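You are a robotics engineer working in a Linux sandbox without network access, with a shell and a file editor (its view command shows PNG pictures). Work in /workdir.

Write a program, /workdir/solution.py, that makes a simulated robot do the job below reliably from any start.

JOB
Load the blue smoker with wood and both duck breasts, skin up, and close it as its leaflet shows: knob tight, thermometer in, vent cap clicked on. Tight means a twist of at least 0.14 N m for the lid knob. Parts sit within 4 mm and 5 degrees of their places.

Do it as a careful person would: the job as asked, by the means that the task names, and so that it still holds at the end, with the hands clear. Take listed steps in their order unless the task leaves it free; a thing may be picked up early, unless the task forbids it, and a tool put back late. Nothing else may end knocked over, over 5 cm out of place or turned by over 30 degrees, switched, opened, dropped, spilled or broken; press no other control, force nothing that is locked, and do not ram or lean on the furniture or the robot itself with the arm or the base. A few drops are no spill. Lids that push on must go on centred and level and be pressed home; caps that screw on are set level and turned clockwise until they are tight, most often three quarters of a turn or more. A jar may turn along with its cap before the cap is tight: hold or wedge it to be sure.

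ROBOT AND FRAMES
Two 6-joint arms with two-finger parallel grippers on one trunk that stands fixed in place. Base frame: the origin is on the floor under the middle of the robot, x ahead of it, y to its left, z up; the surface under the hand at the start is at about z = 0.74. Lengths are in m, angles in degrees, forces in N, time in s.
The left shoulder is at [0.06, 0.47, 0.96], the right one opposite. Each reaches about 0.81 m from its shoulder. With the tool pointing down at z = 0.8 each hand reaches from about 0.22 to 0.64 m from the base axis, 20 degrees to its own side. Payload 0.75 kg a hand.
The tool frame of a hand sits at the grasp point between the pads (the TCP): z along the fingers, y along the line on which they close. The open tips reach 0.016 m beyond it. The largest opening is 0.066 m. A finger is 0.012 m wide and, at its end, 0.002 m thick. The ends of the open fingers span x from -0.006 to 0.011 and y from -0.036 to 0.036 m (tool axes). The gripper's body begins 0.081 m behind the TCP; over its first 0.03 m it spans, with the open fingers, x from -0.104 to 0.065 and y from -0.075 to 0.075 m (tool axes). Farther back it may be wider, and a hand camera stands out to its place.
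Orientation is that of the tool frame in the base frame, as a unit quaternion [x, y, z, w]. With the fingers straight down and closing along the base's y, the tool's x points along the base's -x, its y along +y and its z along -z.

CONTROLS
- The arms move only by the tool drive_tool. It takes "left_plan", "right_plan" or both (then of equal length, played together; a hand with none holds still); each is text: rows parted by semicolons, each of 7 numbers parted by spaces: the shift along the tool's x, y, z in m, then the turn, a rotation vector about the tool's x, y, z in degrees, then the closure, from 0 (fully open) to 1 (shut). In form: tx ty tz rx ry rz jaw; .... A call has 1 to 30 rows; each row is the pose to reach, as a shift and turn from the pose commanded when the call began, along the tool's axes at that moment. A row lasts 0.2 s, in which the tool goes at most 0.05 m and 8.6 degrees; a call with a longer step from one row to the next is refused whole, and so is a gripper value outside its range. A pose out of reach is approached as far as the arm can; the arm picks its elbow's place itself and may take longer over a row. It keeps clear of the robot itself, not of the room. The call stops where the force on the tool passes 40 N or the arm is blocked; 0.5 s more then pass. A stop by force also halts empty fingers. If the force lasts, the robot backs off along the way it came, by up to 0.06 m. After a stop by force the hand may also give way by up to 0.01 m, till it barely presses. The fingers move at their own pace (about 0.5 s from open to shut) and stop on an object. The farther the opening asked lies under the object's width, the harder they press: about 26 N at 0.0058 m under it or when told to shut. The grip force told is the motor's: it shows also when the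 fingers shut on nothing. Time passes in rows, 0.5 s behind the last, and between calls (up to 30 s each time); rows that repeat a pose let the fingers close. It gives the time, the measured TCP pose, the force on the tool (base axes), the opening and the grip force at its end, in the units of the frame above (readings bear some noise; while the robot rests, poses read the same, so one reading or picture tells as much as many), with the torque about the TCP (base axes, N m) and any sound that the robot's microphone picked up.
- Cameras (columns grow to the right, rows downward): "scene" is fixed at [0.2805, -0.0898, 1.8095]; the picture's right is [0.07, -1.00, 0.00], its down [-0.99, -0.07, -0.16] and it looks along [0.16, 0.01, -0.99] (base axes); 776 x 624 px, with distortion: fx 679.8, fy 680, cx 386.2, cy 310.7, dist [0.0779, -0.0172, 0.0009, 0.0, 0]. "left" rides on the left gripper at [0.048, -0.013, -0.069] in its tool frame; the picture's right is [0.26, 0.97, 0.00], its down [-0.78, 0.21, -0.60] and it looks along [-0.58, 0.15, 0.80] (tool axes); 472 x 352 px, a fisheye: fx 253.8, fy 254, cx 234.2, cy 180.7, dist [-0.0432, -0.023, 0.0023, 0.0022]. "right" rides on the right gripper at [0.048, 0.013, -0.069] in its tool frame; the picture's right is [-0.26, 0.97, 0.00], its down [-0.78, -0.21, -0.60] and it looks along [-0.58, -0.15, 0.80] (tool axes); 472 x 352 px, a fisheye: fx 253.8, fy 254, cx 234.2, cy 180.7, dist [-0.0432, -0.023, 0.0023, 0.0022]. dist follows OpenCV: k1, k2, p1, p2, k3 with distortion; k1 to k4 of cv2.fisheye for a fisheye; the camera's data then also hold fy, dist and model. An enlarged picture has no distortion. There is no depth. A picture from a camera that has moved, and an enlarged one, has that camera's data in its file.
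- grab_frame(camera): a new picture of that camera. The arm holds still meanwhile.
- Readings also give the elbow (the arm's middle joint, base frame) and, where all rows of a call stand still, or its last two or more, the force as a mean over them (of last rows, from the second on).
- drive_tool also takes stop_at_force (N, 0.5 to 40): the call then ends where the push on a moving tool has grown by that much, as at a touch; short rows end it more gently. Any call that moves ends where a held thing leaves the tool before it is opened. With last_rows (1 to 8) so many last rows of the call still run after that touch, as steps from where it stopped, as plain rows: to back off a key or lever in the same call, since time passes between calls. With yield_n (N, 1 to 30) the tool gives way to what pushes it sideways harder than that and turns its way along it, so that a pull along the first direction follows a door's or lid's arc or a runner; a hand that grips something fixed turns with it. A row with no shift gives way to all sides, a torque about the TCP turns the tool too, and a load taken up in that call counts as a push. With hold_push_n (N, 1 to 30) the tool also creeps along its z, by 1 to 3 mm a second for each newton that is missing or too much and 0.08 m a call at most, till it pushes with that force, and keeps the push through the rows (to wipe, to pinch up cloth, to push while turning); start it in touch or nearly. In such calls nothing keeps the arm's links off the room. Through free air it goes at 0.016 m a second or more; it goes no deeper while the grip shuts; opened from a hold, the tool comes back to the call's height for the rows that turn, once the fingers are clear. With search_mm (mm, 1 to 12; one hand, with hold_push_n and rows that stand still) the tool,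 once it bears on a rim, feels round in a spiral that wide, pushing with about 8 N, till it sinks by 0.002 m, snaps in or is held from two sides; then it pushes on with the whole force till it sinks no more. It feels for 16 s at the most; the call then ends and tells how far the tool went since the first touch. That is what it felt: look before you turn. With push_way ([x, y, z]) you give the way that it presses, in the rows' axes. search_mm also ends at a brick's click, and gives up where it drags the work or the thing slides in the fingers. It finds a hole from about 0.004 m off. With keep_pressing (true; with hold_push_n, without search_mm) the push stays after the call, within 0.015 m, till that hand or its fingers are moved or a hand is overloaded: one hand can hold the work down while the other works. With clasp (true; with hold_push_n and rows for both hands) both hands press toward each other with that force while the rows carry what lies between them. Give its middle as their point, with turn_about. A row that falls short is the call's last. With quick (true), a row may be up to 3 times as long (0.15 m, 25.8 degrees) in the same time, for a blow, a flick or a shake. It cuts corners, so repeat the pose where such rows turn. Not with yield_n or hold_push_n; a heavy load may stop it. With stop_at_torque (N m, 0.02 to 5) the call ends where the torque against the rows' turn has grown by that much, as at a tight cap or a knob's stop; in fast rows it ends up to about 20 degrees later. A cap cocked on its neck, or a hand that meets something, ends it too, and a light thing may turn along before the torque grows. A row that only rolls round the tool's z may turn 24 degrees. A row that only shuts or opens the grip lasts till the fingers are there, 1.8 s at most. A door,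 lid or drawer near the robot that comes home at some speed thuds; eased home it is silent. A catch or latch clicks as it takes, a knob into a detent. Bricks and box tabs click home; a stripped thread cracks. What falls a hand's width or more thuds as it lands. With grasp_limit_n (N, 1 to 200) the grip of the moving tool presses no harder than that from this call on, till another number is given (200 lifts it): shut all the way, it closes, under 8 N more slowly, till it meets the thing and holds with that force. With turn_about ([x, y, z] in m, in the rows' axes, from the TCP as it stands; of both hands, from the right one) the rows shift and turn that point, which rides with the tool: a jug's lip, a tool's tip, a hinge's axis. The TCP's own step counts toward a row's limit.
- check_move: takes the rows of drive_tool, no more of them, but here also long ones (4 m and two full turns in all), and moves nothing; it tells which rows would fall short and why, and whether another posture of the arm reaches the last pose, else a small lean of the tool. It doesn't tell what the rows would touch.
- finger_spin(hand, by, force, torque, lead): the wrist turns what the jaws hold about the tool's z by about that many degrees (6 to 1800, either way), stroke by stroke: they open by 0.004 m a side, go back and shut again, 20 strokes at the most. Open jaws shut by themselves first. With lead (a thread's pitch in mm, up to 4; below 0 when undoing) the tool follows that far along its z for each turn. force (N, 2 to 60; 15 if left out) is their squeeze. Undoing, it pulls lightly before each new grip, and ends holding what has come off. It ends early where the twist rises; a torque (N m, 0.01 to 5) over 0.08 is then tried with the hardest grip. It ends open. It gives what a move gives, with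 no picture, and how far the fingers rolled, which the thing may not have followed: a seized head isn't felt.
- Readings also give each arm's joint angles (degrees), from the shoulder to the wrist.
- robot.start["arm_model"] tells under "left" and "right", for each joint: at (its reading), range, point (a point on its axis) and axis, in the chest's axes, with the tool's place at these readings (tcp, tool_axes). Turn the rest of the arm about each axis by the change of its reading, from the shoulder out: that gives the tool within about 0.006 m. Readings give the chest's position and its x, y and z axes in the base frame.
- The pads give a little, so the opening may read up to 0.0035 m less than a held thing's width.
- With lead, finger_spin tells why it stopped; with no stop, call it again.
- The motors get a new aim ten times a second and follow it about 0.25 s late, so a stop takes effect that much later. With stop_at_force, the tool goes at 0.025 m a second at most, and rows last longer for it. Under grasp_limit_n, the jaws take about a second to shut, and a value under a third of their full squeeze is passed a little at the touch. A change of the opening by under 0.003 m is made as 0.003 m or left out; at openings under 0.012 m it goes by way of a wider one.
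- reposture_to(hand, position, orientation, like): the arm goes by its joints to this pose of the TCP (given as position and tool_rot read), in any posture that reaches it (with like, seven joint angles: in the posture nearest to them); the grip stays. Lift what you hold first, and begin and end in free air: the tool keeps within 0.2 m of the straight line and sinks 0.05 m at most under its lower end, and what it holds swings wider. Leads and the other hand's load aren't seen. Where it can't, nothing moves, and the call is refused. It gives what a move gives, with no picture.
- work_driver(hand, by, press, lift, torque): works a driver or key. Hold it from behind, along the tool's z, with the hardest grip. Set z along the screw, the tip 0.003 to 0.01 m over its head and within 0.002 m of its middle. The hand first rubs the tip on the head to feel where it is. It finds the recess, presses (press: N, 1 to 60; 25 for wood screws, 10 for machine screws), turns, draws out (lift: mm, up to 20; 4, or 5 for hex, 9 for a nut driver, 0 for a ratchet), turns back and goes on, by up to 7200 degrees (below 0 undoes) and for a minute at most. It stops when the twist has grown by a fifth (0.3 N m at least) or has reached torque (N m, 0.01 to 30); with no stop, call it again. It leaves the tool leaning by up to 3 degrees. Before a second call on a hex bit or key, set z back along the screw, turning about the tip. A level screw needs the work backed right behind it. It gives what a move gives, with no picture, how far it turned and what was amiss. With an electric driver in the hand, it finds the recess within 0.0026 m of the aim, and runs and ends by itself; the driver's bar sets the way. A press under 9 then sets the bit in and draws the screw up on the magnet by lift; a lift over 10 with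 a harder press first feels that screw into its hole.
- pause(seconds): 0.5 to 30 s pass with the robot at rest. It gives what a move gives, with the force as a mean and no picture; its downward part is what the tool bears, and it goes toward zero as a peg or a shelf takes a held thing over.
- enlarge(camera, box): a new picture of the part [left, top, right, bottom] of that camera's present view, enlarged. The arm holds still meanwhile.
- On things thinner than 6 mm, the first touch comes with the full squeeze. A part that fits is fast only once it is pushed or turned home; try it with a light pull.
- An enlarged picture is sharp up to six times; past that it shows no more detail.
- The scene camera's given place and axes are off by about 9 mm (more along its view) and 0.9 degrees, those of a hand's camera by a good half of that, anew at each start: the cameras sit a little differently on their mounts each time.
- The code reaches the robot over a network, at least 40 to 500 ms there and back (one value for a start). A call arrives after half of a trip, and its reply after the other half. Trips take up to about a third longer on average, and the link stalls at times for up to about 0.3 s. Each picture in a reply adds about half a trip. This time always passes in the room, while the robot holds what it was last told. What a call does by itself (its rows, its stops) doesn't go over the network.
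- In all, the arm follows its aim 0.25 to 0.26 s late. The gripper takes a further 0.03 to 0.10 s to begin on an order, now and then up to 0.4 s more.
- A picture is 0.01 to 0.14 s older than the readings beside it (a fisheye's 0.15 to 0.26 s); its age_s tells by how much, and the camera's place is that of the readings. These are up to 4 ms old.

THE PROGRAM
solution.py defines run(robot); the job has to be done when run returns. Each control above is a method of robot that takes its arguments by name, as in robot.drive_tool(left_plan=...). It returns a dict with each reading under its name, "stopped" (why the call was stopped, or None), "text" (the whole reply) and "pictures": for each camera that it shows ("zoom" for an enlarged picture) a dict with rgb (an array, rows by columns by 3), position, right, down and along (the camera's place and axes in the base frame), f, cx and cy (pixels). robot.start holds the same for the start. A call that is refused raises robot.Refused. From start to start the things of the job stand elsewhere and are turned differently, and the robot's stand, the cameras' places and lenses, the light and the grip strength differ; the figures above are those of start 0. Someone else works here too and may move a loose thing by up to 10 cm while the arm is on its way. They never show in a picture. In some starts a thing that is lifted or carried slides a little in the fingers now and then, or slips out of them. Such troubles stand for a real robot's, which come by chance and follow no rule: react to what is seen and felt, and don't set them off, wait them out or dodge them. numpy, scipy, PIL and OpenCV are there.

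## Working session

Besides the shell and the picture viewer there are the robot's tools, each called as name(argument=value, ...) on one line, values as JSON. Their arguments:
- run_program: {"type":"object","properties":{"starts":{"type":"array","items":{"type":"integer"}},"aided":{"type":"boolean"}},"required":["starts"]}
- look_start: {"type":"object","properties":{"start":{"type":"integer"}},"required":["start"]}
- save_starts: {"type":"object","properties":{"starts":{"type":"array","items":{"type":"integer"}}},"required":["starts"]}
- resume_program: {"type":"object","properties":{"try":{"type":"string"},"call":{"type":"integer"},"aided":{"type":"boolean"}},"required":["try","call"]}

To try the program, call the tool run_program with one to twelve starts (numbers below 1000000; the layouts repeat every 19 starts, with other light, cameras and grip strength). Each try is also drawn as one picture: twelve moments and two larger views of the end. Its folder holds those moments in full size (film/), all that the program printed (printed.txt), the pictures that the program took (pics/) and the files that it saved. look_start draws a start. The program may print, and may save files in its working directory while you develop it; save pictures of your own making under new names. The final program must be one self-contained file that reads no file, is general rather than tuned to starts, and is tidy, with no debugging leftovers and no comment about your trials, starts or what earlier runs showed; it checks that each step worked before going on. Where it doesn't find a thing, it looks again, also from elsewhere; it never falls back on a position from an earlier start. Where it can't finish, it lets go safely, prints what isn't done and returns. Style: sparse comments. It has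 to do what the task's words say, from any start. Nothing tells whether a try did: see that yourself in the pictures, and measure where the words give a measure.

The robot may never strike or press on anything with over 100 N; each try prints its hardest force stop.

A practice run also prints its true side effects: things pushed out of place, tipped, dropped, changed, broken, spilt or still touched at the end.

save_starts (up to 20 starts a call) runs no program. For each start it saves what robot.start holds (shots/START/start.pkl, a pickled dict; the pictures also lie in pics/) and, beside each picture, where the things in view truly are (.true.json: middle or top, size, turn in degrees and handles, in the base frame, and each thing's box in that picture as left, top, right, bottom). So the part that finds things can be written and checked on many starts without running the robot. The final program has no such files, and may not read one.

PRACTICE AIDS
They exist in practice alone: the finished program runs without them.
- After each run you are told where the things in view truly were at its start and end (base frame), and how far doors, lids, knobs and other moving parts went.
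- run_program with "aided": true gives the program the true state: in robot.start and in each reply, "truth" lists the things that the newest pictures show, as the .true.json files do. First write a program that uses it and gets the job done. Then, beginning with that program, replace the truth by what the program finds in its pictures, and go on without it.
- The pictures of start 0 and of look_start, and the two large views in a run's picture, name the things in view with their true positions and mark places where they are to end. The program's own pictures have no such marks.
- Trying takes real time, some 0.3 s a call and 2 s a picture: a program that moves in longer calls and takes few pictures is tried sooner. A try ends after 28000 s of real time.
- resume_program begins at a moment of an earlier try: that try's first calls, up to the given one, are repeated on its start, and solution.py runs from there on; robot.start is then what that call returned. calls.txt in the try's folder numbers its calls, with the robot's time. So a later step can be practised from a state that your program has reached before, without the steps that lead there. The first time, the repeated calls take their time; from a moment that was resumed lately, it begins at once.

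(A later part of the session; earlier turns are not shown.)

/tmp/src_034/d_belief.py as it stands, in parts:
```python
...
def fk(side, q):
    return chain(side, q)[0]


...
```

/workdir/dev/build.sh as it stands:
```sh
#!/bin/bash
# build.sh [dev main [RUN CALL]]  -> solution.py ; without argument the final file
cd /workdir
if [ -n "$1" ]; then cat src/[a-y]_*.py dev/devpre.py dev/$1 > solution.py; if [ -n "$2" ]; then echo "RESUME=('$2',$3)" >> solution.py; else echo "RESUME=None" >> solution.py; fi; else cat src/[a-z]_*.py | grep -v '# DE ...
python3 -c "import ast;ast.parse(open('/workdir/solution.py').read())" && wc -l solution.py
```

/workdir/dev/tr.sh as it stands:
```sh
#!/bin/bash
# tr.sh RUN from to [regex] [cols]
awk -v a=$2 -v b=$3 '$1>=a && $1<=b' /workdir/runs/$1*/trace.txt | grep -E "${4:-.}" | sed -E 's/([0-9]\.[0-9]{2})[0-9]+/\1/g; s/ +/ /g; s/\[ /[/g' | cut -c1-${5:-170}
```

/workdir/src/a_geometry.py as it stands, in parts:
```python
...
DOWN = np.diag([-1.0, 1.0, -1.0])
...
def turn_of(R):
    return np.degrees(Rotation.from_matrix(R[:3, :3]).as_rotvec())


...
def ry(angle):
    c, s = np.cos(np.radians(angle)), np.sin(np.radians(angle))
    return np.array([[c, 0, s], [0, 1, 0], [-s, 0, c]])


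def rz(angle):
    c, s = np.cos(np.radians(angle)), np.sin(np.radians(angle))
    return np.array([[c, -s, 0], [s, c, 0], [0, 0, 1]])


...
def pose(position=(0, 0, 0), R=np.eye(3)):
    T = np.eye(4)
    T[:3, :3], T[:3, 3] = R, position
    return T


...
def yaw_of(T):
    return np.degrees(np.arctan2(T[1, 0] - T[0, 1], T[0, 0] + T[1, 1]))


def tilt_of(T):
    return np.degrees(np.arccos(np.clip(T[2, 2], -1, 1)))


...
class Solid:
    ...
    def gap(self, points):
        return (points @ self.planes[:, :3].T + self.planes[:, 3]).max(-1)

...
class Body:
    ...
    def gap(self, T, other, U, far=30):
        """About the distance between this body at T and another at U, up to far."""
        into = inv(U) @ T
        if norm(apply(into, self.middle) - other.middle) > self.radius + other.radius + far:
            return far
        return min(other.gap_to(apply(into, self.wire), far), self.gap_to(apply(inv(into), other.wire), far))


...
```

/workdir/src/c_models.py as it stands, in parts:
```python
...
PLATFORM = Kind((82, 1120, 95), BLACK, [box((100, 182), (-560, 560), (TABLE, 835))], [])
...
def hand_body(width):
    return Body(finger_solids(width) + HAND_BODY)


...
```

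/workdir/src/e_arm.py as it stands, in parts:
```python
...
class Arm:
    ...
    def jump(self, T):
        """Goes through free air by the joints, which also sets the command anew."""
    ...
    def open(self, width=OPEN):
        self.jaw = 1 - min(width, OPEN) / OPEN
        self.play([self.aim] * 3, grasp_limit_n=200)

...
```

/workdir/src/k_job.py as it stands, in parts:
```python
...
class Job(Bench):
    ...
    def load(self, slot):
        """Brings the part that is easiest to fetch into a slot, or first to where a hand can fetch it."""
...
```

```bash
cd /workdir/dev; for d in ../runs/036* ../runs/040*; do echo "$(basename $d): $(grep -E "stop_at_torque': 0.1\}" $d/trace.txt | sed -E 's/\[ +/[/' | awk '{for(i=1;i<=NF;i++) if($i=="w") w=$(i+1); printf "%s/%s/%s ", $7, $8, w}')"; done; ./tr.sh 040_start121 690 716 '.' 170 | grep -v " miss \[\|fit" | tail -32
```

```text
036_start100: 2.3/0.7/34.1 2./0.7/34.3 1.8/0.5/33.0 1.6/0.5/32.3 1.5/0.6/31.5 2.5/0.3/34.3 
036_start101: 0.8/0.2/33.1 1./0.3/33.1 1./0.6/32.5 1./0.3/33.1 1./0.5/32.8 1./0.5/33.9 
036_start102: 0.6/0.1/34.4 0.7/0.1/34.4 0.8/0.1/34.4 0.8/0.2/34.4 0.8/0.2/34.4 0.9/0.3/34.4 
036_start103: 1.7/0.4/34.3 1.4/0.4/34.3 1.4/0.4/34.1 1.2/0.3/33.4 1.1/0.4/32.8 1./0.4/32.7 
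036_start104: 2.4/0.4/34.3 2./0.5/33.8 1.8/0.5/33.6 1.7/0.5/32.6 1.5/0.4/31.7 1.5/0.5/31.4 
036_start105: 2.4/0.4/34.5 2.1/0.3/34.0 1.9/0.4/34.3 1.6/0.4/33.5 1.5/0.4/32.8 1.5/0.4/32.0 
036_start32: 2.4/0.6/34.3 2.2/0.5/34.1 1.9/0.5/33.5 1.8/0.4/32.5 1.6/0.4/31.7 1.7/0.4/31.7 
036_start35: 2.4/0.6/34.2 2./0.6/33.9 1.7/0.5/33.3 1.5/0.5/32.6 1.4/0.5/31.4 1.4/0.3/31.4 
040_start115: 0.6/0.2/34.2 0.8/0.2/33.8 0.9/0.1/33.3 1./0.1/33.8 1./0.3/33.5 1./0.4/33.8 
040_start116: 2.2/0.4/34.0 1.9/0.4/34.5 1.7/0.3/33.4 1.6/0.3/32.9 1.6/0.3/32.2 1.5/0.4/32.0 
040_start117: 0.7/0.3/34.2 0.8/0.3/34.6 0.9/0.2/34.2 0.9/0.2/34.6 0.9/0.3/34.2 1./0.2/34.6 
040_start118: 0.7/0.2/34.0 0.8/0.3/33.5 0.9/0.2/33.7 0.9/0.2/33.3 1./0.1/33.8 1./0.3/33.5 
040_start119: 0.6/0.3/34.3 0.8/0.2/34.3 0.9/0.3/33.8 1./0.4/33.3 1.1/0.2/33.5 1.2/0.3/33.8 
040_start120: 2.3/0.4/34.0 1.9/0.4/34.5 1.8/0.4/32.9 1.6/0.3/32.2 1.5/0.3/31.5 1.2/0.3/0.0 0.6/0.2/34.5 
040_start121: 2.2/0.3/34.2 1.8/0.3/34.0 1.7/0.3/32.5 1.6/0.2/31.7 1.4/0.3/31.3 0.5/0.2/34.2 0.6/0.2/34.2 
040_start122: 0.5/0.1/34.2 0.7/0.1/34.2 0.8/0.1/34.2 0.8/0.1/34.2 0.8/0.1/34.2 0.8/0.2/34.5 
692 play right 3 dev [-0.2 0.2 0.2 0.4 0. -0.4] F [-2.5 -5.3 3. ] w 34.4 {} 
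692 lowered to 1.5 rest 0.8 [0.3 0.1 0.7 0.3 -0.4 -0.1]
693 play right 3 dev [-0.1 -0.1 0.3 0.3 -0. -0.3] F [0.4 -0.2 8.3] w 34.4 {} 
693 lowered to -2.5 rest -0.9 [0.4 -0.6 -1.6 0.3 -0.3 -0.1]
693 REST knob -0.87
694 play right 3 dev [0. 1.5 0.3 -0. 0.3 -0. ] F [-0.5 -2. -1.2] w 34.4 {} 
695 play right 3 dev [0. 1.5 0.3 -0.1 0.3 -0. ] F [1.5 2.3 -0.7] w 43.5 {'grasp_limit_n': 200} 
696 play right 10 dev [-0. 2.7 1. 0.2 -0.4 -0.1] F [-0.6 0.5 -8.2] w 43.5 {} 
697 look right #225 at [296.1 -35.7 916.1] q [62.4 31.4 72.5 -3.6 77.6 77.4]
697 AUDIT knob vs lid err [-0.7 0.3 -0.1] yaw -41.9 tilt est 0.2 true 0 true rel [0. 0. 44.] yaw -138.0
699 SURVEY #226
700 zoom #227
700 INSPECT knob 0.98 [0. -0.1 43.9] 0.1 0.0
700 AUDIT knob vs lid err [-0. -0.2 -0.1] yaw -41.9 tilt est 0.3 true 0 true rel [0. 0. 44.] yaw -138.0
700 STATE [('cap', 'lid', -70.1, 41.5)]
700 GRASP knob right (15, 0, 8) [296.8 -36.1 837. ]
702 play right 3 dev [0.1 0.3 0.6 -0. 0.1 -0.2] F [-7.9 -11.5 -1.9] w 65.9 {'grasp_limit_n': 200} 
703 look right #228 at [297.3 -34.9 956.8] q [62.1 29. 68.7 -2.6 82.5 137. ]
704 play right 6 dev [0.2 0.3 -0.2 -0.2 0.3 0.3] F [2.2 4. 6.6] w 52.1 {} 
705 look right #229 at [297.2 -36.1 921.3] q [62. 30.2 73.4 -2.6 76.8 136.9]
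706 play right 5 dev [0.2 0.1 0.2 -0.1 -0. 0.3] F [1.8 2.9 5.6] w 52.1 {} 
707 look right #230 at [296.7 -36.4 887.9] q [62. 31.9 77.1 -2.4 71.2 136.8]
708 play right 6 dev [-0. 0.1 0.1 0.2 -0. -0.1] F [-0.8 1.3 3.5] w 52.1 {} 
709 play right 3 dev [-0.2 0.2 0.2 0.2 -0.4 -0. ] F [-1.2 -2.3 3. ] w 52.1 {} 
710 play right 4 dev [-0.1 0.2 0.3 0.3 0.1 0.2] F [-1.5 -3.9 3.7] w 52.1 {} 
711 play right 3 dev [-0.1 0.5 0.2 0.2 0.1 -0.3] F [-0.5 -1.5 3.4] w 52.1 {} 
712 play right 3 dev [-0.1 3. 0.2 0.1 0.2 -0.2] F [-1.2 -0.8 -7.8] w 52.1 {} 
713 play right 4 dev [0.1 2.9 0.1 0.1 0.4 0.1] F [2.2 5.4 -5.5] w 52.1 {} 
714 look right #231 at [297.3 -37.2 865.5] q [61.9 33.9 78.2 -2.3 68.8 136.7]
714 AUDIT knob vs world err [1.2 2.2 -2.3] yaw -41.6 tilt est 0.3 true 0 
715 play right 15 dev [0. 2.4 0.3 -0.1 0.2 0.6] F [5.1 8.8 -3.5] w 52.1 {} 
716 play right 5 dev [0. 2.4 0.3 0. -0.1 0.1] F [4.5 8.7 -0.1] w 34.2 {'grasp_limit_n': 200} 
```

```bash
cd /workdir/dev; ./tr.sh 040_start118 372 425 '.' 230 | grep -v " miss \[\|fit\|AUDIT" | tail -62
```

```text
374 play left 5 dev [0. 0.1 0.5 0.2 -0.3 -0.3] F [2.6 -3.1 4.4] w 25.6 {} 
374 lowered to -2.5 rest 1.0 [-1.2 1.6 -3.5 0.4 0.6 0.2]
374 REST block 1.01
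375 play left 3 dev [-0.1 0.1 0.5 0.2 -0.4 0. ] F [-5. 12.3 5.1] w 25.6 {} 
376 play left 3 dev [-0. 0.2 0.2 0. 0.1 0.2] F [-5. 10.6 5.8] w 25.6 {} 
377 look left #121 at [296.9 -52.8 765.3] q [-65.1 53.9 61.7 -4.4 56.2 30.8]
378 play left 3 dev [0. 1.7 0.3 -0. 0.1 -0. ] F [0.5 1.4 -2.7] w 25.6 {} 
379 play left 3 dev [0. 1.7 0.3 -0. 0.1 -0. ] F [-0.1 -0.2 -3.1] w 33.5 {'grasp_limit_n': 200} 
380 play left 10 dev [-0.1 2.7 1.1 0. -0.1 0.1] F [-0.8 0.5 -8.1] w 33.5 {} 
381 look left #122 at [296.1 -51.9 817.4] q [-65.1 48.9 60.8 -3.9 62.1 29.9]
382 play left 9 dev [-0. 2.9 0.6 -0. 0.2 0.2] F [-0.2 -0.7 -7.5] w 33.5 {} 
384 SURVEY #123
385 zoom #124
385 INSPECT block 1 0.85 [0.2 54.4 3.3] 1.6 0.3
385 INSPECT block 2 0.73 [0.4 0.1 3.4] 0.5 0.6
385 STATE [('block', 'pan', -56, 3.3)]
385 GRASP block 3 left (-93, 10, 8) [245.2 86.8 740. ]
387 play left 3 dev [-0.1 0.2 0.6 0. -0.1 0.1] F [-2.7 4.5 1.5] w 66.1 {'grasp_limit_n': 200} 
388 look left #125 at [246.3 85.2 915.9] q [-61.7 14.4 100.1 -7.3 58.6 56.1]
389 play left 10 dev [-0. 0. 0.3 0.4 -0.1 -0.2] F [1. -0.7 5.2] w 46.1 {} 
390 look left #126 at [244.4 87. 815.6] q [-62.2 24.6 106.6 -9.2 42.5 59.2]
391 play left 5 dev [-0.1 0.3 -0.1 0.2 0. 0. ] F [0.8 -4. 4.8] w 46.1 {} 
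392 look left #127 at [245.3 86.5 782. ] q [-61.9 29.1 107.2 -10.7 37.5 61. ]
393 play left 6 dev [0.1 0.3 -0.2 0.5 0.4 -0.1] F [1.6 -0.5 5.8] w 46.1 {} 
394 play left 4 dev [0.2 -0.6 -0.1 0.6 0.7 -0. ] F [2.2 -2.7 4.5] w 46.1 {} 
394 !!! the left arm stopped: out of reach 
395 play left 14 dev [-0. 3.8 1.1 -0.2 -0.3 0.3] F [-0.7 -0.3 -9.3] w 46.1 {} 
396 play left 4 dev [-0.1 2. 0.8 -0.2 -0.2 0.4] F [-0.6 -0.6 -8.6] w 46.1 {} 
398 SURVEY #128
399 zoom #129
399 INSPECT block 1 0.81 [0.2 54. 3.3] 2.0 0.1
399 INSPECT block 2 0.74 [0.5 0.1 3.4] 0.5 1.1
399 STATE [('block', 'pan', -56, 3.3)]
399 GRASP block 3 left (-93, 5, 4.5) [244.4 87.8 739.9]
401 play left 3 dev [-0.2 0.3 0.6 0.1 0.1 0.1] F [-5.5 7.9 1. ] w 66.1 {'grasp_limit_n': 200} 
402 look left #130 at [244.3 84.9 915.7] q [-64. 16.2 97.1 -2.3 62.5 50.9]
403 play left 10 dev [0.3 -0. 0.4 0. -0.2 -0.1] F [0.7 -0.3 5.4] w 39.1 {} 
404 look left #131 at [244.1 87.2 815.1] q [-64. 25.9 104.1 -3.2 46.1 52.1]
405 play left 4 dev [0. 0.2 0. 0.4 0.1 -0.4] F [1.4 -0.3 4.1] w 39.1 {} 
406 look left #132 at [243.8 86. 781.2] q [-64.2 30.4 104.3 -3.3 41.6 52.4]
407 play left 6 dev [-0. 0.2 -0.1 -0. 0.3 0.2] F [-0.6 -1.6 4.7] w 39.1 {} 
408 play left 5 dev [0.2 -0.7 -0.1 -0.3 0.8 0.6] F [1.6 -2.8 5. ] w 39.1 {} 
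408 !!! the left arm stopped: out of reach 
409 play left 14 dev [-0.2 3.9 1.2 -0.2 -0.4 0.2] F [-0.2 -0.6 -7.7] w 39.1 {} 
410 play left 4 dev [-0.2 2.2 0.7 -0.2 -0.2 0.3] F [0.3 0. -8.8] w 39.1 {} 
412 SURVEY #133
413 zoom #134
413 INSPECT block 1 0.75 [0.2 53.9 3.3] 2.1 0.1
413 INSPECT block 2 0.75 [0.5 -0. 3.4] 0.5 1.5
413 STATE [('block', 'pan', -56, 3.3)]
413 GRASP block 3 left (-93, 10, 8) [244.1 88.1 739.9]
415 play left 3 dev [-0.1 0.3 0.4 0.2 -0.1 -0. ] F [-1. 1.4 2.3] w 66.1 {'grasp_limit_n': 200} 
416 look left #135 at [245.9 85.4 916.2] q [-61.9 14.4 100.2 -7.1 58.2 54.9]
417 play left 9 dev [0. 0.1 0.2 0.5 -0.2 -0.6] F [1.2 -0.8 5.2] w 46.1 {} 
418 look left #136 at [244.6 87.8 819.7] q [-62.2 23.9 106.9 -8.9 42.5 57.7]
419 play left 5 dev [-0.1 0.1 0.3 0.1 -0.1 0.1] F [0.4 -3.3 5.1] w 46.1 {} 
420 look left #137 at [243.7 88.7 786.1] q [-62. 28.2 107.8 -10.6 37.7 60.1]
421 play left 6 dev [-0.1 0.1 0.5 0.4 0.3 -0.2] F [-4.7 7.9 5.4] w 46.1 {} 
422 play left 4 dev [-0.1 0.1 0.6 0.4 0.3 -0.3] F [-3.5 5.8 5.3] w 46.1 {} 
423 play left 2 dev [-0.1 0.1 0.5 0.6 0.3 -0.4] F [-3. 5.3 5.4] w 46.1 {} 
424 play left 2 dev [-0.1 0.1 0.5 0.6 0.3 -0.4] F [-2. 5.6 4.6] w 46.1 {} 
425 play left 2 dev [-0.1 0.1 0.5 0.7 0.3 -0.5] F [-2.2 4.4 3.8] w 46.1 {} 
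```

```bash
cd /workdir/runs/040_start118; ls | grep -v "^shot\|^state"; grep -nE "^ *(393|394|408|422)\b" calls.txt | cut -c1-600; cd ../../dev; ./tr.sh 040_start118 384 440 'AUDIT|grasp miss' 200; ./tr.sh 040_start118 0 440 'GRASP' 200
```

```text
calls.txt
film
film.png
moves.pkl
pics
printed.txt
solution.py
trace.txt
393:393 572.2 s drive_tool
394:394 573.5 s drive_tool
408:408 593.0 s drive_tool
422:422 612.7 s drive_tool
385 AUDIT block 1 vs pan err [0.3 0.1 -0.3] yaw 0.3 tilt est 0.2 true 0 true rel [0. 54. 3.5] yaw -180.0
385 AUDIT block 2 vs pan err [1.1 -0.4 -0.1] yaw 0.4 tilt est 0.2 true 0 true rel [-0. -1. 3.5] yaw -1.0
399 AUDIT block 1 vs pan err [-0. 0.2 -0.3] yaw 0.1 tilt est 0.2 true 0 true rel [0. 54. 3.5] yaw -180.0
399 AUDIT block 2 vs pan err [1. -0.4 -0.1] yaw -0.1 tilt est 0.2 true 0 true rel [-0. -1. 3.5] yaw -1.0
413 AUDIT block 1 vs pan err [-0.1 0.2 -0.3] yaw -0.1 tilt est 0.1 true 0 true rel [0. 54. 3.5] yaw -180.0
413 AUDIT block 2 vs pan err [0.9 -0.4 -0.1] yaw -0.5 tilt est 0.2 true 0 true rel [-0. -1. 3.5] yaw -1.0
426 AUDIT block 3 vs world err [-0.2 0.2 0.4] yaw 0.5 tilt est 0.1 true 0 
426 grasp miss [0.4 0.4 0.1 0.2 -0.1 -0.1]
432 AUDIT block 3 vs pan err [-0.8 -0.1 0.2] yaw -0.5 tilt est 2.5 true 0 true rel [-0. -56. 75.5] yaw 0.0
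434 AUDIT block 3 vs pan err [-1.4 -0.5 0.1] yaw -0.1 tilt est 0.4 true 3 true rel [1. -54. 77.5] yaw 0.0
439 AUDIT block 3 vs pan err [1.3 -1.1 -0.3] yaw 0.2 tilt est 0.3 true 3 true rel [1. -55. 9.5] yaw 0.0
41 GRASP stand right (0, 0, 8) [437.4 -72. 740. ]
72 GRASP block 1 right (177, 30, 8) [597.5 -59. 739.9]
107 GRASP block 2 right (177, 20, 8) [522.4 -68.7 740. ]
140 GRASP block 3 left (177, 0, 8) [333.7 -5.8 739.8]
173 GRASP guard right (90, 0, 10) [307.9 -190.2 739.8]
204 GRASP pan left (92, 45, 8) [612.8 63.3 739.7]
228 GRASP pan right (90, 45, 8) [601.7 -16.4 740. ]
250 GRASP pan right (180, 20, 7) [589.8 -50.1 739.9]
275 GRASP pan right (0, 10, 7) [343.3 -53.4 740. ]
299 GRASP block 1 right (87, 0, 8) [348.2 -424.9 740. ]
341 GRASP block 2 left (-3, 10, 8) [331.8 85. 739.8]
385 GRASP block 3 left (-93, 10, 8) [245.2 86.8 740. ]
399 GRASP block 3 left (-93, 5, 4.5) [244.4 87.8 739.9]
413 GRASP block 3 left (-93, 10, 8) [244.1 88.1 739.9]
```

```bash
cd /workdir/dev; cat > pf.py <<'EOF'
from lib import *
import glob
rows=[]
for f in sorted(glob.glob('/workdir/runs/03[5-9]*/moves.pkl')+glob.glob('/workdir/runs/04*/moves.pkl')):
    fh=open(f,'rb'); best=[]
    while True:
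        try: side,before,path,aims,q,way,asked,learn,held=pickle.load(fh)
        except EOFError: break
        T=fk(side,aims[-1])
        if T[0,3]<300 and T[2,3]<860:
            best.append((hand_body(46).gap(T,PLATFORM,np.eye(4),40),T[:3,3].round(),yaw_of(T[:3,:3]@DOWN).round(),tilt_of(T[:3,:3]@DOWN).round(),held))
    best.sort(key=lambda b:b[0]); print(f.split('/')[-2],[(round(b[0],1),*b[1:]) for b in best[:1]])
for q in ([-61.9,29.1+3,107.2,-10.7,34.5,61],):
    T=fk(1,np.array(q)); print(T[:3,3],hand_body(46).gap(T,PLATFORM,np.eye(4),40))
EOF
python3 pf.py; grep -l "out of reach" ../runs/03*/trace.txt ../runs/04*/trace.txt; grep -h "out of reach" ../runs/0*/trace.txt ../runs/0*/printed.txt | cut -c1-250 | sort | uniq -c | sort -rn | head
```

```text
035_start30 [(np.float64(5.4), array([234., -53., 812.]), np.float64(-94.0), np.float64(18.0), 'pan')]
035_start32 [(np.float64(3.9), array([237.,  -8., 819.]), np.float64(-90.0), np.float64(27.0), 'pan')]
035_start34 [(np.float64(-8.6), array([211., -62., 813.]), np.float64(-91.0), np.float64(17.0), 'pan')]
035_start38 [(np.float64(-8.1), array([ 212., -124.,  809.]), np.float64(-96.0), np.float64(8.0), 'pan')]
036_start100 [(np.float64(1.3), array([233.,   2., 818.]), np.float64(93.0), np.float64(27.0), 'pan')]
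036_start101 [(np.float64(5.6), array([233.,  -3., 823.]), np.float64(-93.0), np.float64(24.0), 'pan')]
036_start102 [(np.float64(0.3), array([225., -28., 813.]), np.float64(96.0), np.float64(25.0), 'pan')]
036_start103 [(np.float64(-6.5), array([ 215., -123.,  809.]), np.float64(-88.0), np.float64(8.0), 'pan')]
036_start104 [(np.float64(-5.2), array([220., -11., 815.]), np.float64(-98.0), np.float64(26.0), 'pan')]
036_start105 [(np.float64(8.4), array([238.,   4., 826.]), np.float64(-91.0), np.float64(29.0), 'pan')]
036_start32 [(np.float64(4.3), array([237.,  -7., 818.]), np.float64(-90.0), np.float64(27.0), 'pan')]
036_start35 [(np.float64(-0.5), array([231.,   8., 814.]), np.float64(-93.0), np.float64(24.0), 'pan')]
037_start108 [(np.float64(1.1), array([227.,   9., 821.]), np.float64(89.0), np.float64(25.0), 'pan')]
037_start110 [(np.float64(6.2), array([229.,  62., 761.]), np.float64(179.0), np.float64(6.0), None)]
037_start111 [(np.float64(21.5), array([284., 170., 776.]), np.float64(89.0), np.float64(13.0), 'stand')]
037_start114 [(np.float64(-4.5), array([ 216., -118.,  813.]), np.float64(-97.0), np.float64(8.0), 'pan')]
039_start110 []
040_start115 [(np.float64(8.6), array([235., -46., 817.]), np.float64(90.0), np.float64(21.0), 'pan')]
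040_start116 [(np.float64(7.0), array([238., -26., 817.]), np.float64(92.0), np.float64(22.0), 'pan')]
040_start117 [(np.float64(7.8), array([234., -38., 819.]), np.float64(88.0), np.float64(21.0), 'pan')]
040_start118 [(np.float64(-1.1), array([240.,  79., 780.]), np.float64(-114.0), np.float64(5.0), None)]
040_start119 [(np.float64(-0.1), array([230.,   1., 817.]), np.float64(94.0), np.float64(28.0), 'pan')]
040_start120 [(np.float64(2.3), array([228.,   1., 822.]), np.float64(-94.0), np.float64(24.0), 'pan')]
040_start121 [(np.float64(2.1), array([231., -30., 815.]), np.float64(95.0), np.float64(21.0), 'pan')]
040_start122 [(np.float64(-7.1), array([ 214., -116.,  809.]), np.float64(-89.0), np.float64(8.0), 'pan')]
[243.33  82.07 757.8 ] -0.049629983373478126
../runs/032_start28/trace.txt
../runs/040_start118/trace.txt
      2 Setback: the left arm stopped: out of reach.
      1 Setback: the right arm stopped: out of reach.
      1 412 !!! the right arm stopped: out of reach
      1 408 !!! the left arm stopped: out of reach 
      1 394 !!! the left arm stopped: out of reach 
```

```bash
cd /workdir/dev; cat > main_x.py <<'EOF'

def run(robot):
    j=Job(robot); arm=j.arms[0]; other=j.arms[1]
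    other.jump(pose([20, -200, 1030], rz(90) @ DOWN))
    out=[]
    for yaw,lean in ((-93,10),(-93,0),(-114,5),(-3,0),(-45,0),(-135,0),(-90,25)):
        R=rz(yaw)@ry(-lean)@DOWN
        for y in (85,):
            try: arm.jump(pose([300,y,930],R))
            except Exception as e: print(yaw,lean,e); continue
            for z in (757,790,815):
                last=None
                for x in range(270,170,-3):
                    T=pose([x,y,z],R); A=inv(fk(1,arm.aim))
                    rows='; '.join(' '.join(f'{v:.6f}' for v in (*D[:3,3]/1000,*turn_of(D),0.3)) for D in (A@pose([300,y,z],R),A@T))
                    t=robot.check_move(left_plan=rows)['text']
                    if last is None: last=t
                    if t!=last and ('short' in t or 'reach' in t):
                        print(yaw,lean,z,'x',x,'gap %.1f'%hand_body(46).gap(T,PLATFORM,np.eye(4),40),t[:260].replace('\n',' ')); break
    print(last)
EOF
./build.sh main_x.py
```

```text
2342 solution.py
```

run_program(starts=[118], aided=true)

```text
start 118: the program ran to its end; ended at 46 s after 306 calls; force stops 0; side effects: none; picture: runs/041_start118/film.png
truly, at the start (base frame, m): smoker pan middle [0.61, 0.065, 0.771], turned -88.0 degrees; cherry wood block middle [0.331, -0.005, 0.748], turned -20.0 degrees; cherry wood block middle [0.519, -0.069, 0.748], turned -132.0 degrees; cherry wood block middle [0.594, -0.057, 0.748], turned 55.0 degrees; drip guard middle [0.305, -0.191, 0.758], turned -16.0 degrees; wire smoker grid middle [0.571, -0.202, 0.755], turned -94.0 degrees; cured duck breast middle [0.425, 0.246, 0.761], turned -89.0 degrees; cured duck breast middle [0.433, 0.102, 0.761], turned -85.0 degrees; smoker lid middle [0.597, 0.243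, 0.766], turned -92.0 degrees; lid thermometer middle [0.431, -0.053, 0.772], turned -85.0 degrees; lid knob middle [0.424, -0.285, 0.754], turned 83.0 degrees; vent cap middle [0.435, -0.093, 0.788], turned 95.0 degrees; thermometer stand middle [0.432, -0.071, 0.76], turned -85.0 degrees; narrow meat board middle [0.429, 0.174, 0.744], turned -87.0 degrees; smoked duck chunk middle [0.449, -0.374, 0.762], turned 99.0 degrees; smoked duck chunk middle [0.523, -0.374, 0.762], turned 90.0 degrees
truly, at the end (base frame, m): smoker pan middle [0.61, 0.065, 0.771], turned -88.0 degrees; cherry wood block middle [0.331, -0.005, 0.748], turned -20.0 degrees; cherry wood block middle [0.519, -0.069, 0.748], turned -132.0 degrees; cherry wood block middle [0.594, -0.057, 0.748], turned 55.0 degrees; drip guard middle [0.305, -0.191, 0.758], turned -16.0 degrees; wire smoker grid middle [0.571, -0.202, 0.755], turned -94.0 degrees; cured duck breast middle [0.425, 0.246, 0.761], turned -89.0 degrees; cured duck breast middle [0.433, 0.102, 0.761], turned -85.0 degrees; smoker lid middle [0.597, 0.243, 0.766], turned -92.0 degrees; lid thermometer middle [0.431, -0.053, 0.772], turned -85.0 degrees; lid knob middle [0.424, -0.285, 0.754], turned 83.0 degrees; vent cap middle [0.435, -0.093, 0.788], turned 95.0 degrees; narrow meat board middle [0.429, 0.174, 0.744], turned -87.0 degrees; thermometer stand middle [0.432, -0.071, 0.76], turned -85.0 degrees
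the tool turned by [-10.0, 11.0, 0.0] degrees about the base axes)
-45 0 757 x 237 gap -12.2 left hand would fall short: row 2 (row 2: the arm would meet the robot's body; short by 0.004 m and 0.0 degrees; no clear posture reaches the last pose from here; it does with the tool turned by [-11.0, 11.0, 0.0] degrees about the base axes)
-45 0 790 x 234 gap -1.8 left hand would fall short: row 2 (row 2: the arm would meet the robot's body; short by 0.004 m and 0.0 degrees; no clear posture reaches the last pose from here; it does with the tool turned by [-11.0, 11.0, 0.0] degrees about the base axes)
-45 0 815 x 222 gap 1.1 left hand would fall short: row 2 (row 2: the arm would meet the robot's body; short by 0.004 m and 0.0 degrees; no clear posture reaches the last pose from here; it does with the tool turned by [-11.0, 11.0, 0.0] degrees about the base axes)
-135 0 757 x 237 gap -2.2 left hand would fall short: row 2 (row 2: the arm would meet the robot's body; short by 0.007 m and 0.0 degrees; no clear posture reaches the last pose from here; it does with the tool turned by [11.0, 11.0, 0.0] degrees about the base axes)
-135 0 790 x 231 gap -2.1 left hand would fall short: row 2 (row 2: the arm would meet the robot's body; short by 0.006 m and 0.0 degrees; no clear posture reaches the last pose from here; it does with the tool turned by [11.0, 11.0, 0.0] degrees about the base axes)
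-135 0 815 x 219 gap -0.5 left hand would fall short: row 2 (row 2: the arm would meet the robot's body; short by 0.005 m and 0.0 degrees; no clear posture reaches the last pose from here; it does with the tool turned by [11.0, 11.0, 0.0] degrees about the base axes)
-90 25 757 x 249 gap -8.0 left hand would fall short: row 2 (row 2: the arm would meet the robot's body; short by 0.004 m and 0.0 degrees; no clear posture reaches the last pose from here; it does with the tool turned by [0.0, 14.0, -6.0] degrees about the base axes)
-90 25 790 x 234 gap -7.0 left hand would fall short: row 2 (row 2: the arm would meet the robot's body; short by 0.004 m and 0.0 degrees; no clear posture reaches the last pose from here; it does with the tool turned by [0.0, 14.0, -6.0] degrees about the base axes)
-90 25 815 x 228 gap 1.6 left hand would fall short: row 2 (row 2: the arm would meet the robot's body; short by 0.006 m and 0.0 degrees; no clear posture reaches the last pose from here; it does with the tool turned by [0.0, 14.0, -6.0] degrees about the base axes)
every row is in reach
```

```bash
cd /workdir; cut -c1-50 runs/041_start118/printed.txt | grep -E "^-?[0-9]" | sed 's/left hand.*//' | paste - - -
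```

```text
-93 10 757 x 249 gap -4.8 	-93 10 790 x 231 gap -4.5 	-93 10 815 x 225 gap 1.8 
-93 0 757 x 249 gap 3.0 	-93 0 790 x 234 gap -0.1 	-93 0 815 x 225 gap 1.9 
-114 5 757 x 246 gap 2.1 	-114 5 790 x 234 gap -0.1 	-114 5 815 x 225 gap 0.9 
-3 0 757 x 234 gap -13.0 	-3 0 790 x 204 gap -5.7 	-3 0 815 x 192 gap -5.5 
-45 0 757 x 237 gap -12.2 	-45 0 790 x 234 gap -1.8 	-45 0 815 x 222 gap 1.1 
-135 0 757 x 237 gap -2.2 	-135 0 790 x 231 gap -2.1 	-135 0 815 x 219 gap -0.5 
-90 25 757 x 249 gap -8.0 	-90 25 790 x 234 gap -7.0 	-90 25 815 x 228 gap 1.6 
```

```bash
cd /workdir/dev; ./tr.sh 040_start122 0 900 'GRASP|!!!|MERIT|AUDIT stand|INSPECT' 150 | grep -v INSPECT
```

```text
13 MERIT lid 0.72 0.33
14 MERIT pan 0.47 0.33
16 MERIT stand 0.65 0.33
17 MERIT guard 0.79 0.33
18 MERIT grid 0.83 0.33
22 MERIT board 0.37 0.33
23 MERIT knob 0.76 0.33
24 MERIT block 1 0.59 0.33
25 MERIT block 2 0.51 0.33
28 MERIT block 3 0.56 0.33
30 MERIT duck 1 0.54 0.33
32 MERIT duck 2 0.68 0.33
32 GRASP stand right (0, 0, 8) [456.3 -170.2 740. ]
42 AUDIT stand vs world err [-2.8 0.3 -0.1] yaw 0.4 tilt est 0.0 true 0 
47 AUDIT stand vs world err [-2.6 0.8 0.3] yaw -0.2 tilt est 0.5 true 0 
56 AUDIT stand vs world err [-3.4 0.2 -0. ] yaw -0.6 tilt est 0.0 true 0 
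59 GRASP block 1 right (-3, 0, 8) [341.2 -221.9 739.9]
91 GRASP block 2 right (87, 0, 8) [322.1 -123.6 739.9]
121 GRASP block 3 right (-3, 0, 8) [395.9 -70.3 739.8]
151 GRASP guard right (-90, 15, 10) [590.2 -188. 740.1]
186 GRASP pan right (90, 30, 8) [582.9 -44.7 740.1]
209 GRASP pan right (0, 8, 7) [569.6 -119. 740. ]
233 GRASP block 2 right (87, 0, 8) [320.3 11. 739.9]
273 GRASP block 1 right (-3, 0, 8) [261. -259.8 739.9]
317 GRASP block 3 right (87, 0, 8) [350.5 -229.6 739.9]
355 GRASP guard right (-90, 0, 10) [306.3 -441.5 740.2]
373 !!! the right arm stopped: stopped in row 5 (right hand): the held thing left the tool; the commanded pose is now the measured one 
380 MERIT guard 0.83 0.33
381 GRASP guard right (90, 0, 10) [309.5 -439.4 739.9]
432 GRASP grid right (0, 0, 10) [589.9 -342.5 740.4]
476 GRASP duck 1 right (0, 15, 8) [411.9 31.4 747.9]
488 !!! the right arm stopped: stopped in row 6 (right hand): the held thing left the tool; the commanded pose is now the measured one 
495 MERIT duck 1 0.77 0.33
496 GRASP duck 1 right (180, 15, 8) [412.9 31.6 748. ]
532 GRASP duck 2 left (0, 20, 8) [415.1 176.1 747.9]
576 GRASP lid left (30, 30, 10) [594.8 121.1 740.1]
613 GRASP knob right (0, 0, 8) [334.5 -285.7 740.1]
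648 GRASP knob right (15, 0, 8) [317.5 -122. 837. ]
691 GRASP cap right (0, 0, 8) [426.4 -298.5 780.2]
725 GRASP cap right (0, 0, 17) [248. -121.4 836.6]
741 GRASP thermometer right (0, 0, 8) [427.3 -258.6 746.3]
777 GRASP stand right (0, 5, 8) [426.6 -276.3 739.9]
790 AUDIT stand vs world err [-2.2 -1.3 -0.1] yaw -0.9 tilt est 0.3 true 0 
797 AUDIT stand vs world err [-0.1 -1.2 1. ] yaw -0.6 tilt est 0.8 true 0 
806 AUDIT stand vs world err [-0.7 -1.5 0.1] yaw -1.0 tilt est 0.0 true 0 
```

View /workdir/runs/040_start122/film.png

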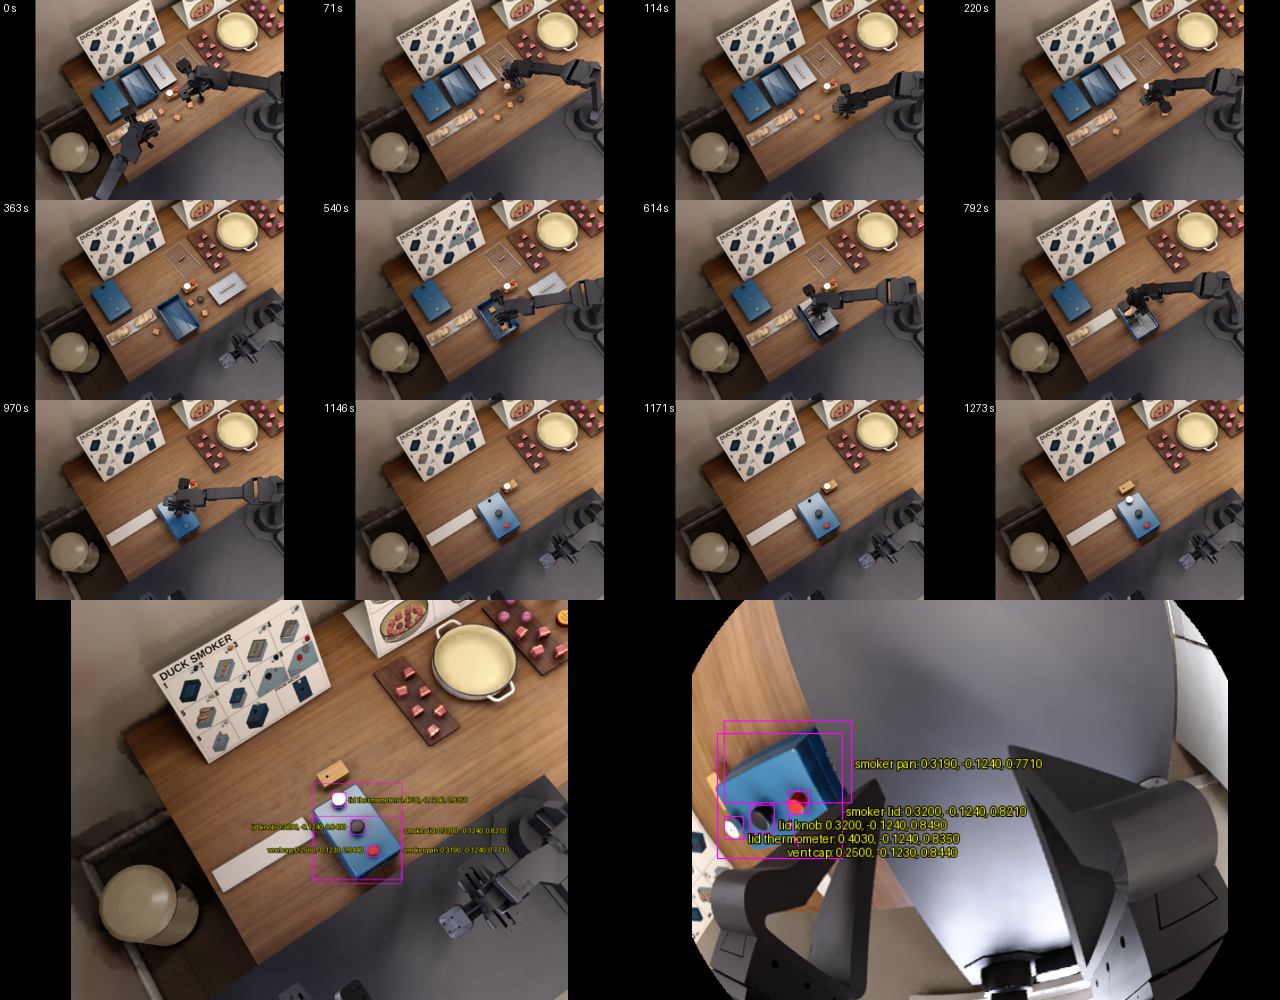

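```bash
cd /workdir/dev; ./tr.sh 040_start120 470 520 'GRASP|!!!|MERIT|AUDIT duck|FIND|   as|fit duck' 190; echo; ./tr.sh 040_start115 360 395 'GRASP|!!!|MERIT|AUDIT guard|FIND|   as|fit guard' 190; cat cw.py; python3 cw.py 2>&1 | tail -30
```

```text
480 fit duck 1 BAD 0.71 65 [-1. 0.1 2.8 -0. -0. -0.1] sd [2.6 1.5 8.2 0.5 0.5 0.8]
480 fit duck 2 BAD 0.67 59 [-1.6 -1.7 4. 0. -0. 0.1] sd [2.6 2.5 8.2 0.5 0.5 0.8]
481 GRASP duck 2 left (0, 0, 8) [414.4 377.9 747.9]
486 fit duck 2 BAD 0.18 13 [0. -0.4 0.1 -0. 0. 0.3] sd [1.2 1.4 1.5 0.6 0.6 0.9]
486 fit duck 2 BAD 0.2 15 [0.1 -1. -0.4 -0. -0. 1. ] sd [4.7 4.7 2.5 0.8 0.8 4.1]
486 !!! the duck is not where it was 
489 fit duck 1 BAD 0.71 64 [-1. 0.1 2.7 -0. -0. -0.1] sd [2.6 1.5 8.2 0.5 0.5 0.8]
489 fit duck 2 BAD 0.66 58 [-1.5 -1.6 3.8 0. -0. 0.1] sd [2.6 2.5 8.2 0.5 0.5 0.9]
490 GRASP duck 2 left (0, 5, 8) [414.1 377.8 747.9]
495 fit duck 2 ok 0.3 26 [-0. -1.2 0.1 -0. 0. 0.6] sd [1.3 1.5 1.5 0.6 0.6 1. ]
495 fit duck 2 ok 0.3 25 [-0. -1.2 0.1 -0. -0. 1.2] sd [4.7 4.8 2.5 0.8 0.8 4.2]
497 fit duck 2 ok 0.33 28 [-0.1 -0.7 0.4 -0.1 0. 0.1] sd [1.1 1.2 1.3 0.6 0.6 0.9]
497 fit duck 2 ok 0.34 29 [-0.1 -0.7 0.5 -0.1 0. 0.1] sd [4.6 4.7 2.4 0.7 0.8 4.1]
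500 fit duck 2 ok 0.3 23 [-0.1 -0.2 0.5 -0. -0. -0. ] sd [1. 1.1 1.1 0.6 0.6 0.8]
500 fit duck 2 ok 0.29 24 [-0.3 -0.2 0.9 0.1 -0. 0. ] sd [4.6 4.6 2.3 0.8 0.8 4.1]
500 AUDIT duck 2 vs world err [-2.1 2.6 0. ] yaw 0.4 tilt est 0.0 true 0 
503 fit duck 2 ok 0.5 33 [0.3 -0. -0.3 -0.4 0. 0.5] sd [1.3 1.5 1.6 2.1 1.6 1.6]
503 fit duck 2 ok 0.48 32 [0.3 -0.1 -0.5 -0.7 0. 0.5] sd [1.4 2.5 2.6 3.7 1.7 1.7]
503 fit duck 2 ok 0.51 33 [0.4 -0.1 -0.6 -0.8 -0. 0.4] sd [1.8 5.2 5.3 7.8 2.2 2.2]
503 fit duck 2 ok 0.48 32 [0.5 -0.1 -0.7 -1. -0.3 0.3] sd [3.1 11.1 11.1 16.6 3.8 3.7]
508 fit duck 2 ok 0.7 52 [0.1 -0.2 -0.2 -0.1 0.1 -0.1] sd [1. 1.1 1.4 1.4 1.5 0.9]
508 AUDIT duck 2 vs pan err [0.4 1. -1.4] yaw -0.0 tilt est 0.5 true 1 true rel [0.2 47. 79. ] yaw 0.0
509 AUDIT duck 2 vs pan err [0.3 1. -1.4] yaw -0.1 tilt est 0.5 true 1 true rel [0.2 47. 79. ] yaw 0.0
514 fit duck 2 ok 0.67 49 [0. -0.4 -0.1 0.1 -0.2 0.2] sd [1.8 1.8 1.3 1. 1.5 1.1]
514 AUDIT duck 2 vs pan err [0.4 0.6 -1. ] yaw 0.0 tilt est 0.3 true 0 true rel [0.2 45. 57. ] yaw 0.0
515 AUDIT duck 2 vs pan err [-0.7 0.6 -1. ] yaw 0.0 tilt est 0.3 true 0 true rel [0.2 46. 57. ] yaw 0.0
519 fit duck 2 ok 0.69 51 [-0.1 -0. -0.2 -0.2 -0.2 -0.4] sd [1.8 1.9 1.3 1. 1.4 1.2]
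519 AUDIT duck 2 vs pan err [-0. 0.8 -0.9] yaw -0.2 tilt est 0.4 true 1 true rel [-0.8 47. 58. ] yaw 0.0
520 AUDIT duck 2 vs pan err [-0. 0.8 -0.9] yaw -0.3 tilt est 0.4 true 1 true rel [-0.8 47. 58. ] yaw 0.0

365 fit guard BAD 0.69 114 [-0.1 0.5 0.7 -0. -0. 0. ] sd [0.7 1.3 1.8 0.2 0.2 0.3]
366 GRASP guard right (-90, 0, 10) [305.3 -438.6 739.9]
369 fit guard ok 0.66 92 [-0.5 -0.1 0.7 -0. 0.1 0.1] sd [1.6 1.5 1.3 0.3 0.4 0.4]
371 fit guard ok 0.73 76 [-0.8 0.1 -0.6 0.1 0.1 -0.1] sd [0.8 1.1 0.9 0.2 0.3 0.5]
373 fit guard BAD 0.01 0 [-0. -0. 0. -0. -0. 0.] sd [0.7 1.2 0.7 0.2 0.3 0.5]
373 fit guard BAD 0.01 0 [1.1 -0.1 -0. -0. -0. 0.1] sd [4.6 4.7 2.1 0.6 0.6 4.1]
373 !!! the guard is not where it was 
376 fit guard BAD 0.05 5 [0.1 -0. -0. -0. 0. -0. ] sd [0.8 1.4 1.7 0.2 0.2 0.5]
377 fit guard BAD 0.02 1 [0.1 -0. -0. -0. 0. -0. ] sd [0.8 1.4 1.7 0.2 0.2 0.5]
377 FIND guard area [(0.72, array([284., -528.]), 0), (0.2, array([198., -432.]), 0), (0.18, array([204., -530.]), 0), (0.18, array([380., -524.]), 0)]
378 fit guard ok 0.74 124 [-2.2 -1.7 -0.8 0.2 -0. -0.1] sd [7.7 7.8 1.8 0.2 0.2 3.3]
378 as 0 [284. -527.8 740. ] None True 0.74 -> [281.6 -529.2 740. ] 0
378 AUDIT guard vs world err [1.6 -2.2 0.5] yaw -0.1 tilt est 0.1 true 0 
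378 MERIT guard 0.55 0.33
379 GRASP guard right (90, 5, 10) [281.7 -529.1 740. ]
382 fit guard ok 0.78 107 [-0.5 0.6 1. 0.1 0.1 -0. ] sd [1.6 1.6 1.3 0.3 0.3 0.3]
384 fit guard ok 0.78 79 [-0.2 0.5 -0.4 -0. 0. -0.1] sd [1. 1.1 1. 0.3 0.3 0.5]
386 fit guard ok 0.79 72 [-0. 0.1 -0.8 -0. 0.1 -0. ] sd [0.9 1. 0.8 0.3 0.3 0.5]
392 fit guard ok 0.8 71 [-0.2 0.2 -0.7 -0. 0.1 0. ] sd [0.7 0.9 0.8 0.3 0.3 0.3]
392 AUDIT guard vs world err [1.6 -1.8 0.5] yaw -0.3 tilt est 0.1 true 0 
395 fit guard ok 0.88 58 [-0.2 -0.1 -0.2 -0.1 -0.2 0.2] sd [1. 1.3 1.3 2.1 1.5 1.5]
from lib import *
for d in sorted(glob.glob('/workdir/runs/03[0-9]*')+glob.glob('/workdir/runs/029*')):
    L=open(d+'/trace.txt').read().split('\n'); shot=0
    for l in L:
        m=re.search(r'#(\d+)',l)
        if m: shot=int(m.group(1))
        m=re.search(r'!!! the (\w+) (is not where|stands otherwise)',l)
        if not m: continue
        sort=m.group(1)
        def tr(n):
            try: return pickle.load(open(d+'/shot%03d.pkl'%n,'rb'))['truth']
            except Exception: return []
        A=[];k=shot-3
        while k>0 and not [t for t in A if NAMES.get(t['name'])=='lid']: A=tr(k); k-=1
        B=[];k=shot+1
        while k<shot+9 and not [t for t in B if NAMES.get(t['name'])=='lid']: B=tr(k); k+=1
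        for t in B:
            if NAMES.get(t['name'])!=sort: continue
            c=[a for a in A if a['name']==t['name']]
            if not c: continue
            a=min(c,key=lambda a:norm(np.subtract(a['centre'],t['centre']))); dd=(np.subtract(t['centre'],a['centre'])*1000)
            if norm(dd)>8:
                lay=[(PLATFORM,np.eye(4),'plat')]+[(KINDS[NAMES[o['name']]],tpose(o),NAMES[o['name']]) for o in B if o is not t and o['name'] in NAMES and o['foot_top_z'][0]<.745]
                g=min((KINDS[sort].gap(tpose(t),k,T,80),n) for k,T,n in lay)
                print(d[-12:],l.split()[0],sort,'to',np.array(t['centre'][:2])*1000,'by',dd[:2].round(),round(norm(dd)),'yaw',round(wrap(t['yaw']-a['yaw'])),'gap',round(g[0]),g[1])
/030_start40 48 block to [325.  95.] by [-22.  96.] 98 yaw -7 gap 80 block
/032_start33 419 guard to [536. -13.] by [-49. -19.] 53 yaw 0 gap 10 grid
/033_start20 93 guard to [539. -74.] by [-63.  12.] 64 yaw 0 gap 13 pan
/033_start29 198 pan to [618. 121.] by [ 25. -61.] 66 yaw -1 gap 80 block
/033_start37 95 pan to [602. -80.] by [ 15. -48.] 50 yaw -1 gap 80 block
/034_start27 94 block to [ 260. -188.] by [-3. 69.] 69 yaw -112 gap 22 block
/035_start32 224 block to [ 225. -235.] by [-65. -16.] 67 yaw -12 gap 17 plat
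/035_start34 112 block to [ 236. -333.] by [-76. -30.] 82 yaw -4 gap 28 plat
036_start100 95 guard to [522. -44.] by [-90.   4.] 90 yaw -1 gap 20 pan
036_start101 99 block to [371. 128.] by [-60.  22.] 64 yaw 0 gap 35 stand
036_start102 97 block to [426. -63.] by [68. 34.] 76 yaw 1 gap 52 guard
036_start105 169 pan to [607.  64.] by [22. 50.] 55 yaw 1 gap 61 grid
/036_start32 251 block to [ 271. -190.] by [-85. -45.] 96 yaw 8 gap 13 knob
037_start108 240 pan to [565.  80.] by [-13.  81.] 82 yaw -2 gap 80 block
037_start111 99 knob to [218.  92.] by [-70.  66.] 96 yaw 0 gap 18 plat
```

```bash
cd /workdir/dev; ./tr.sh 040_start120 481 500 'look' 100; cat sv.py; python3 sv.py 040_start120 2 $(./tr.sh 040_start120 481 500 'look' 100 | grep -oE '#[0-9]+' | tr -d '#' | head -6 | tr '\n' ' ')
```

```text
484 look left #151 at [415.2 374.6 916.2] q [-15.6 7.4 109.3 0.5 61.1 80.1]
486 look left #152 at [414.7 376. 824.3] q [-15.6 17. 116.3 0.7 44.4 79.6]
493 look left #155 at [415.6 376.2 916.1] q [-12.7 6.8 110.3 -5. 60. 85.3]
495 look left #156 at [415.1 376.8 825.1] q [-12.8 16.5 117.2 -6. 43.3 87.4]
497 look left #157 at [413.5 375.4 790.4] q [-13. 21.4 118.3 -7.2 37.6 88.2]
500 look left #158 at [414.1 375.5 768.6] q [-13.1 24.7 118.7 -7.5 33.8 88.1]
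# sv.py RUN k n1 n2 ... : overlay of the fits of shots
from lib import *
def load(run,n):
    d=pickle.load(open(glob.glob(f'/workdir/runs/{run}*/shot{n:03d}.pkl')[0],'rb')); s=Shot(d['lens']); s.T=d['T']; s.d=d; s.free0=s.free.copy(); s.free=np.unpackbits(d["free"])[:s.free.size].reshape(s.free.shape); return s
if __name__=='__main__':
    ims=[]
    for a in sys.argv[3:]:
        n,*b=a.split(':'); s=load(sys.argv[1],int(n)); k=float(sys.argv[2])
        im=show(s,[(s,u,w) for u,w in s.d['dbg']],k)
        if b: l,t,r,bt=[int(int(v)*k) for v in b[0].split(',')]; im=im[t:bt,l:r]
        ims.append(label(im,n))
    pack(ims)
```

View /workdir/dev/v.png

```text
read_image /workdir/dev/v.png failed: ret.returncode=1, ret.stderr=b'convert: the picture is 948x4248 pixels; each side may be at most 4096\n'
```

```bash
cd /workdir/dev; python3 sv.py 040_start120 1.5 151 152 156 158
```

```text
(no output)
```

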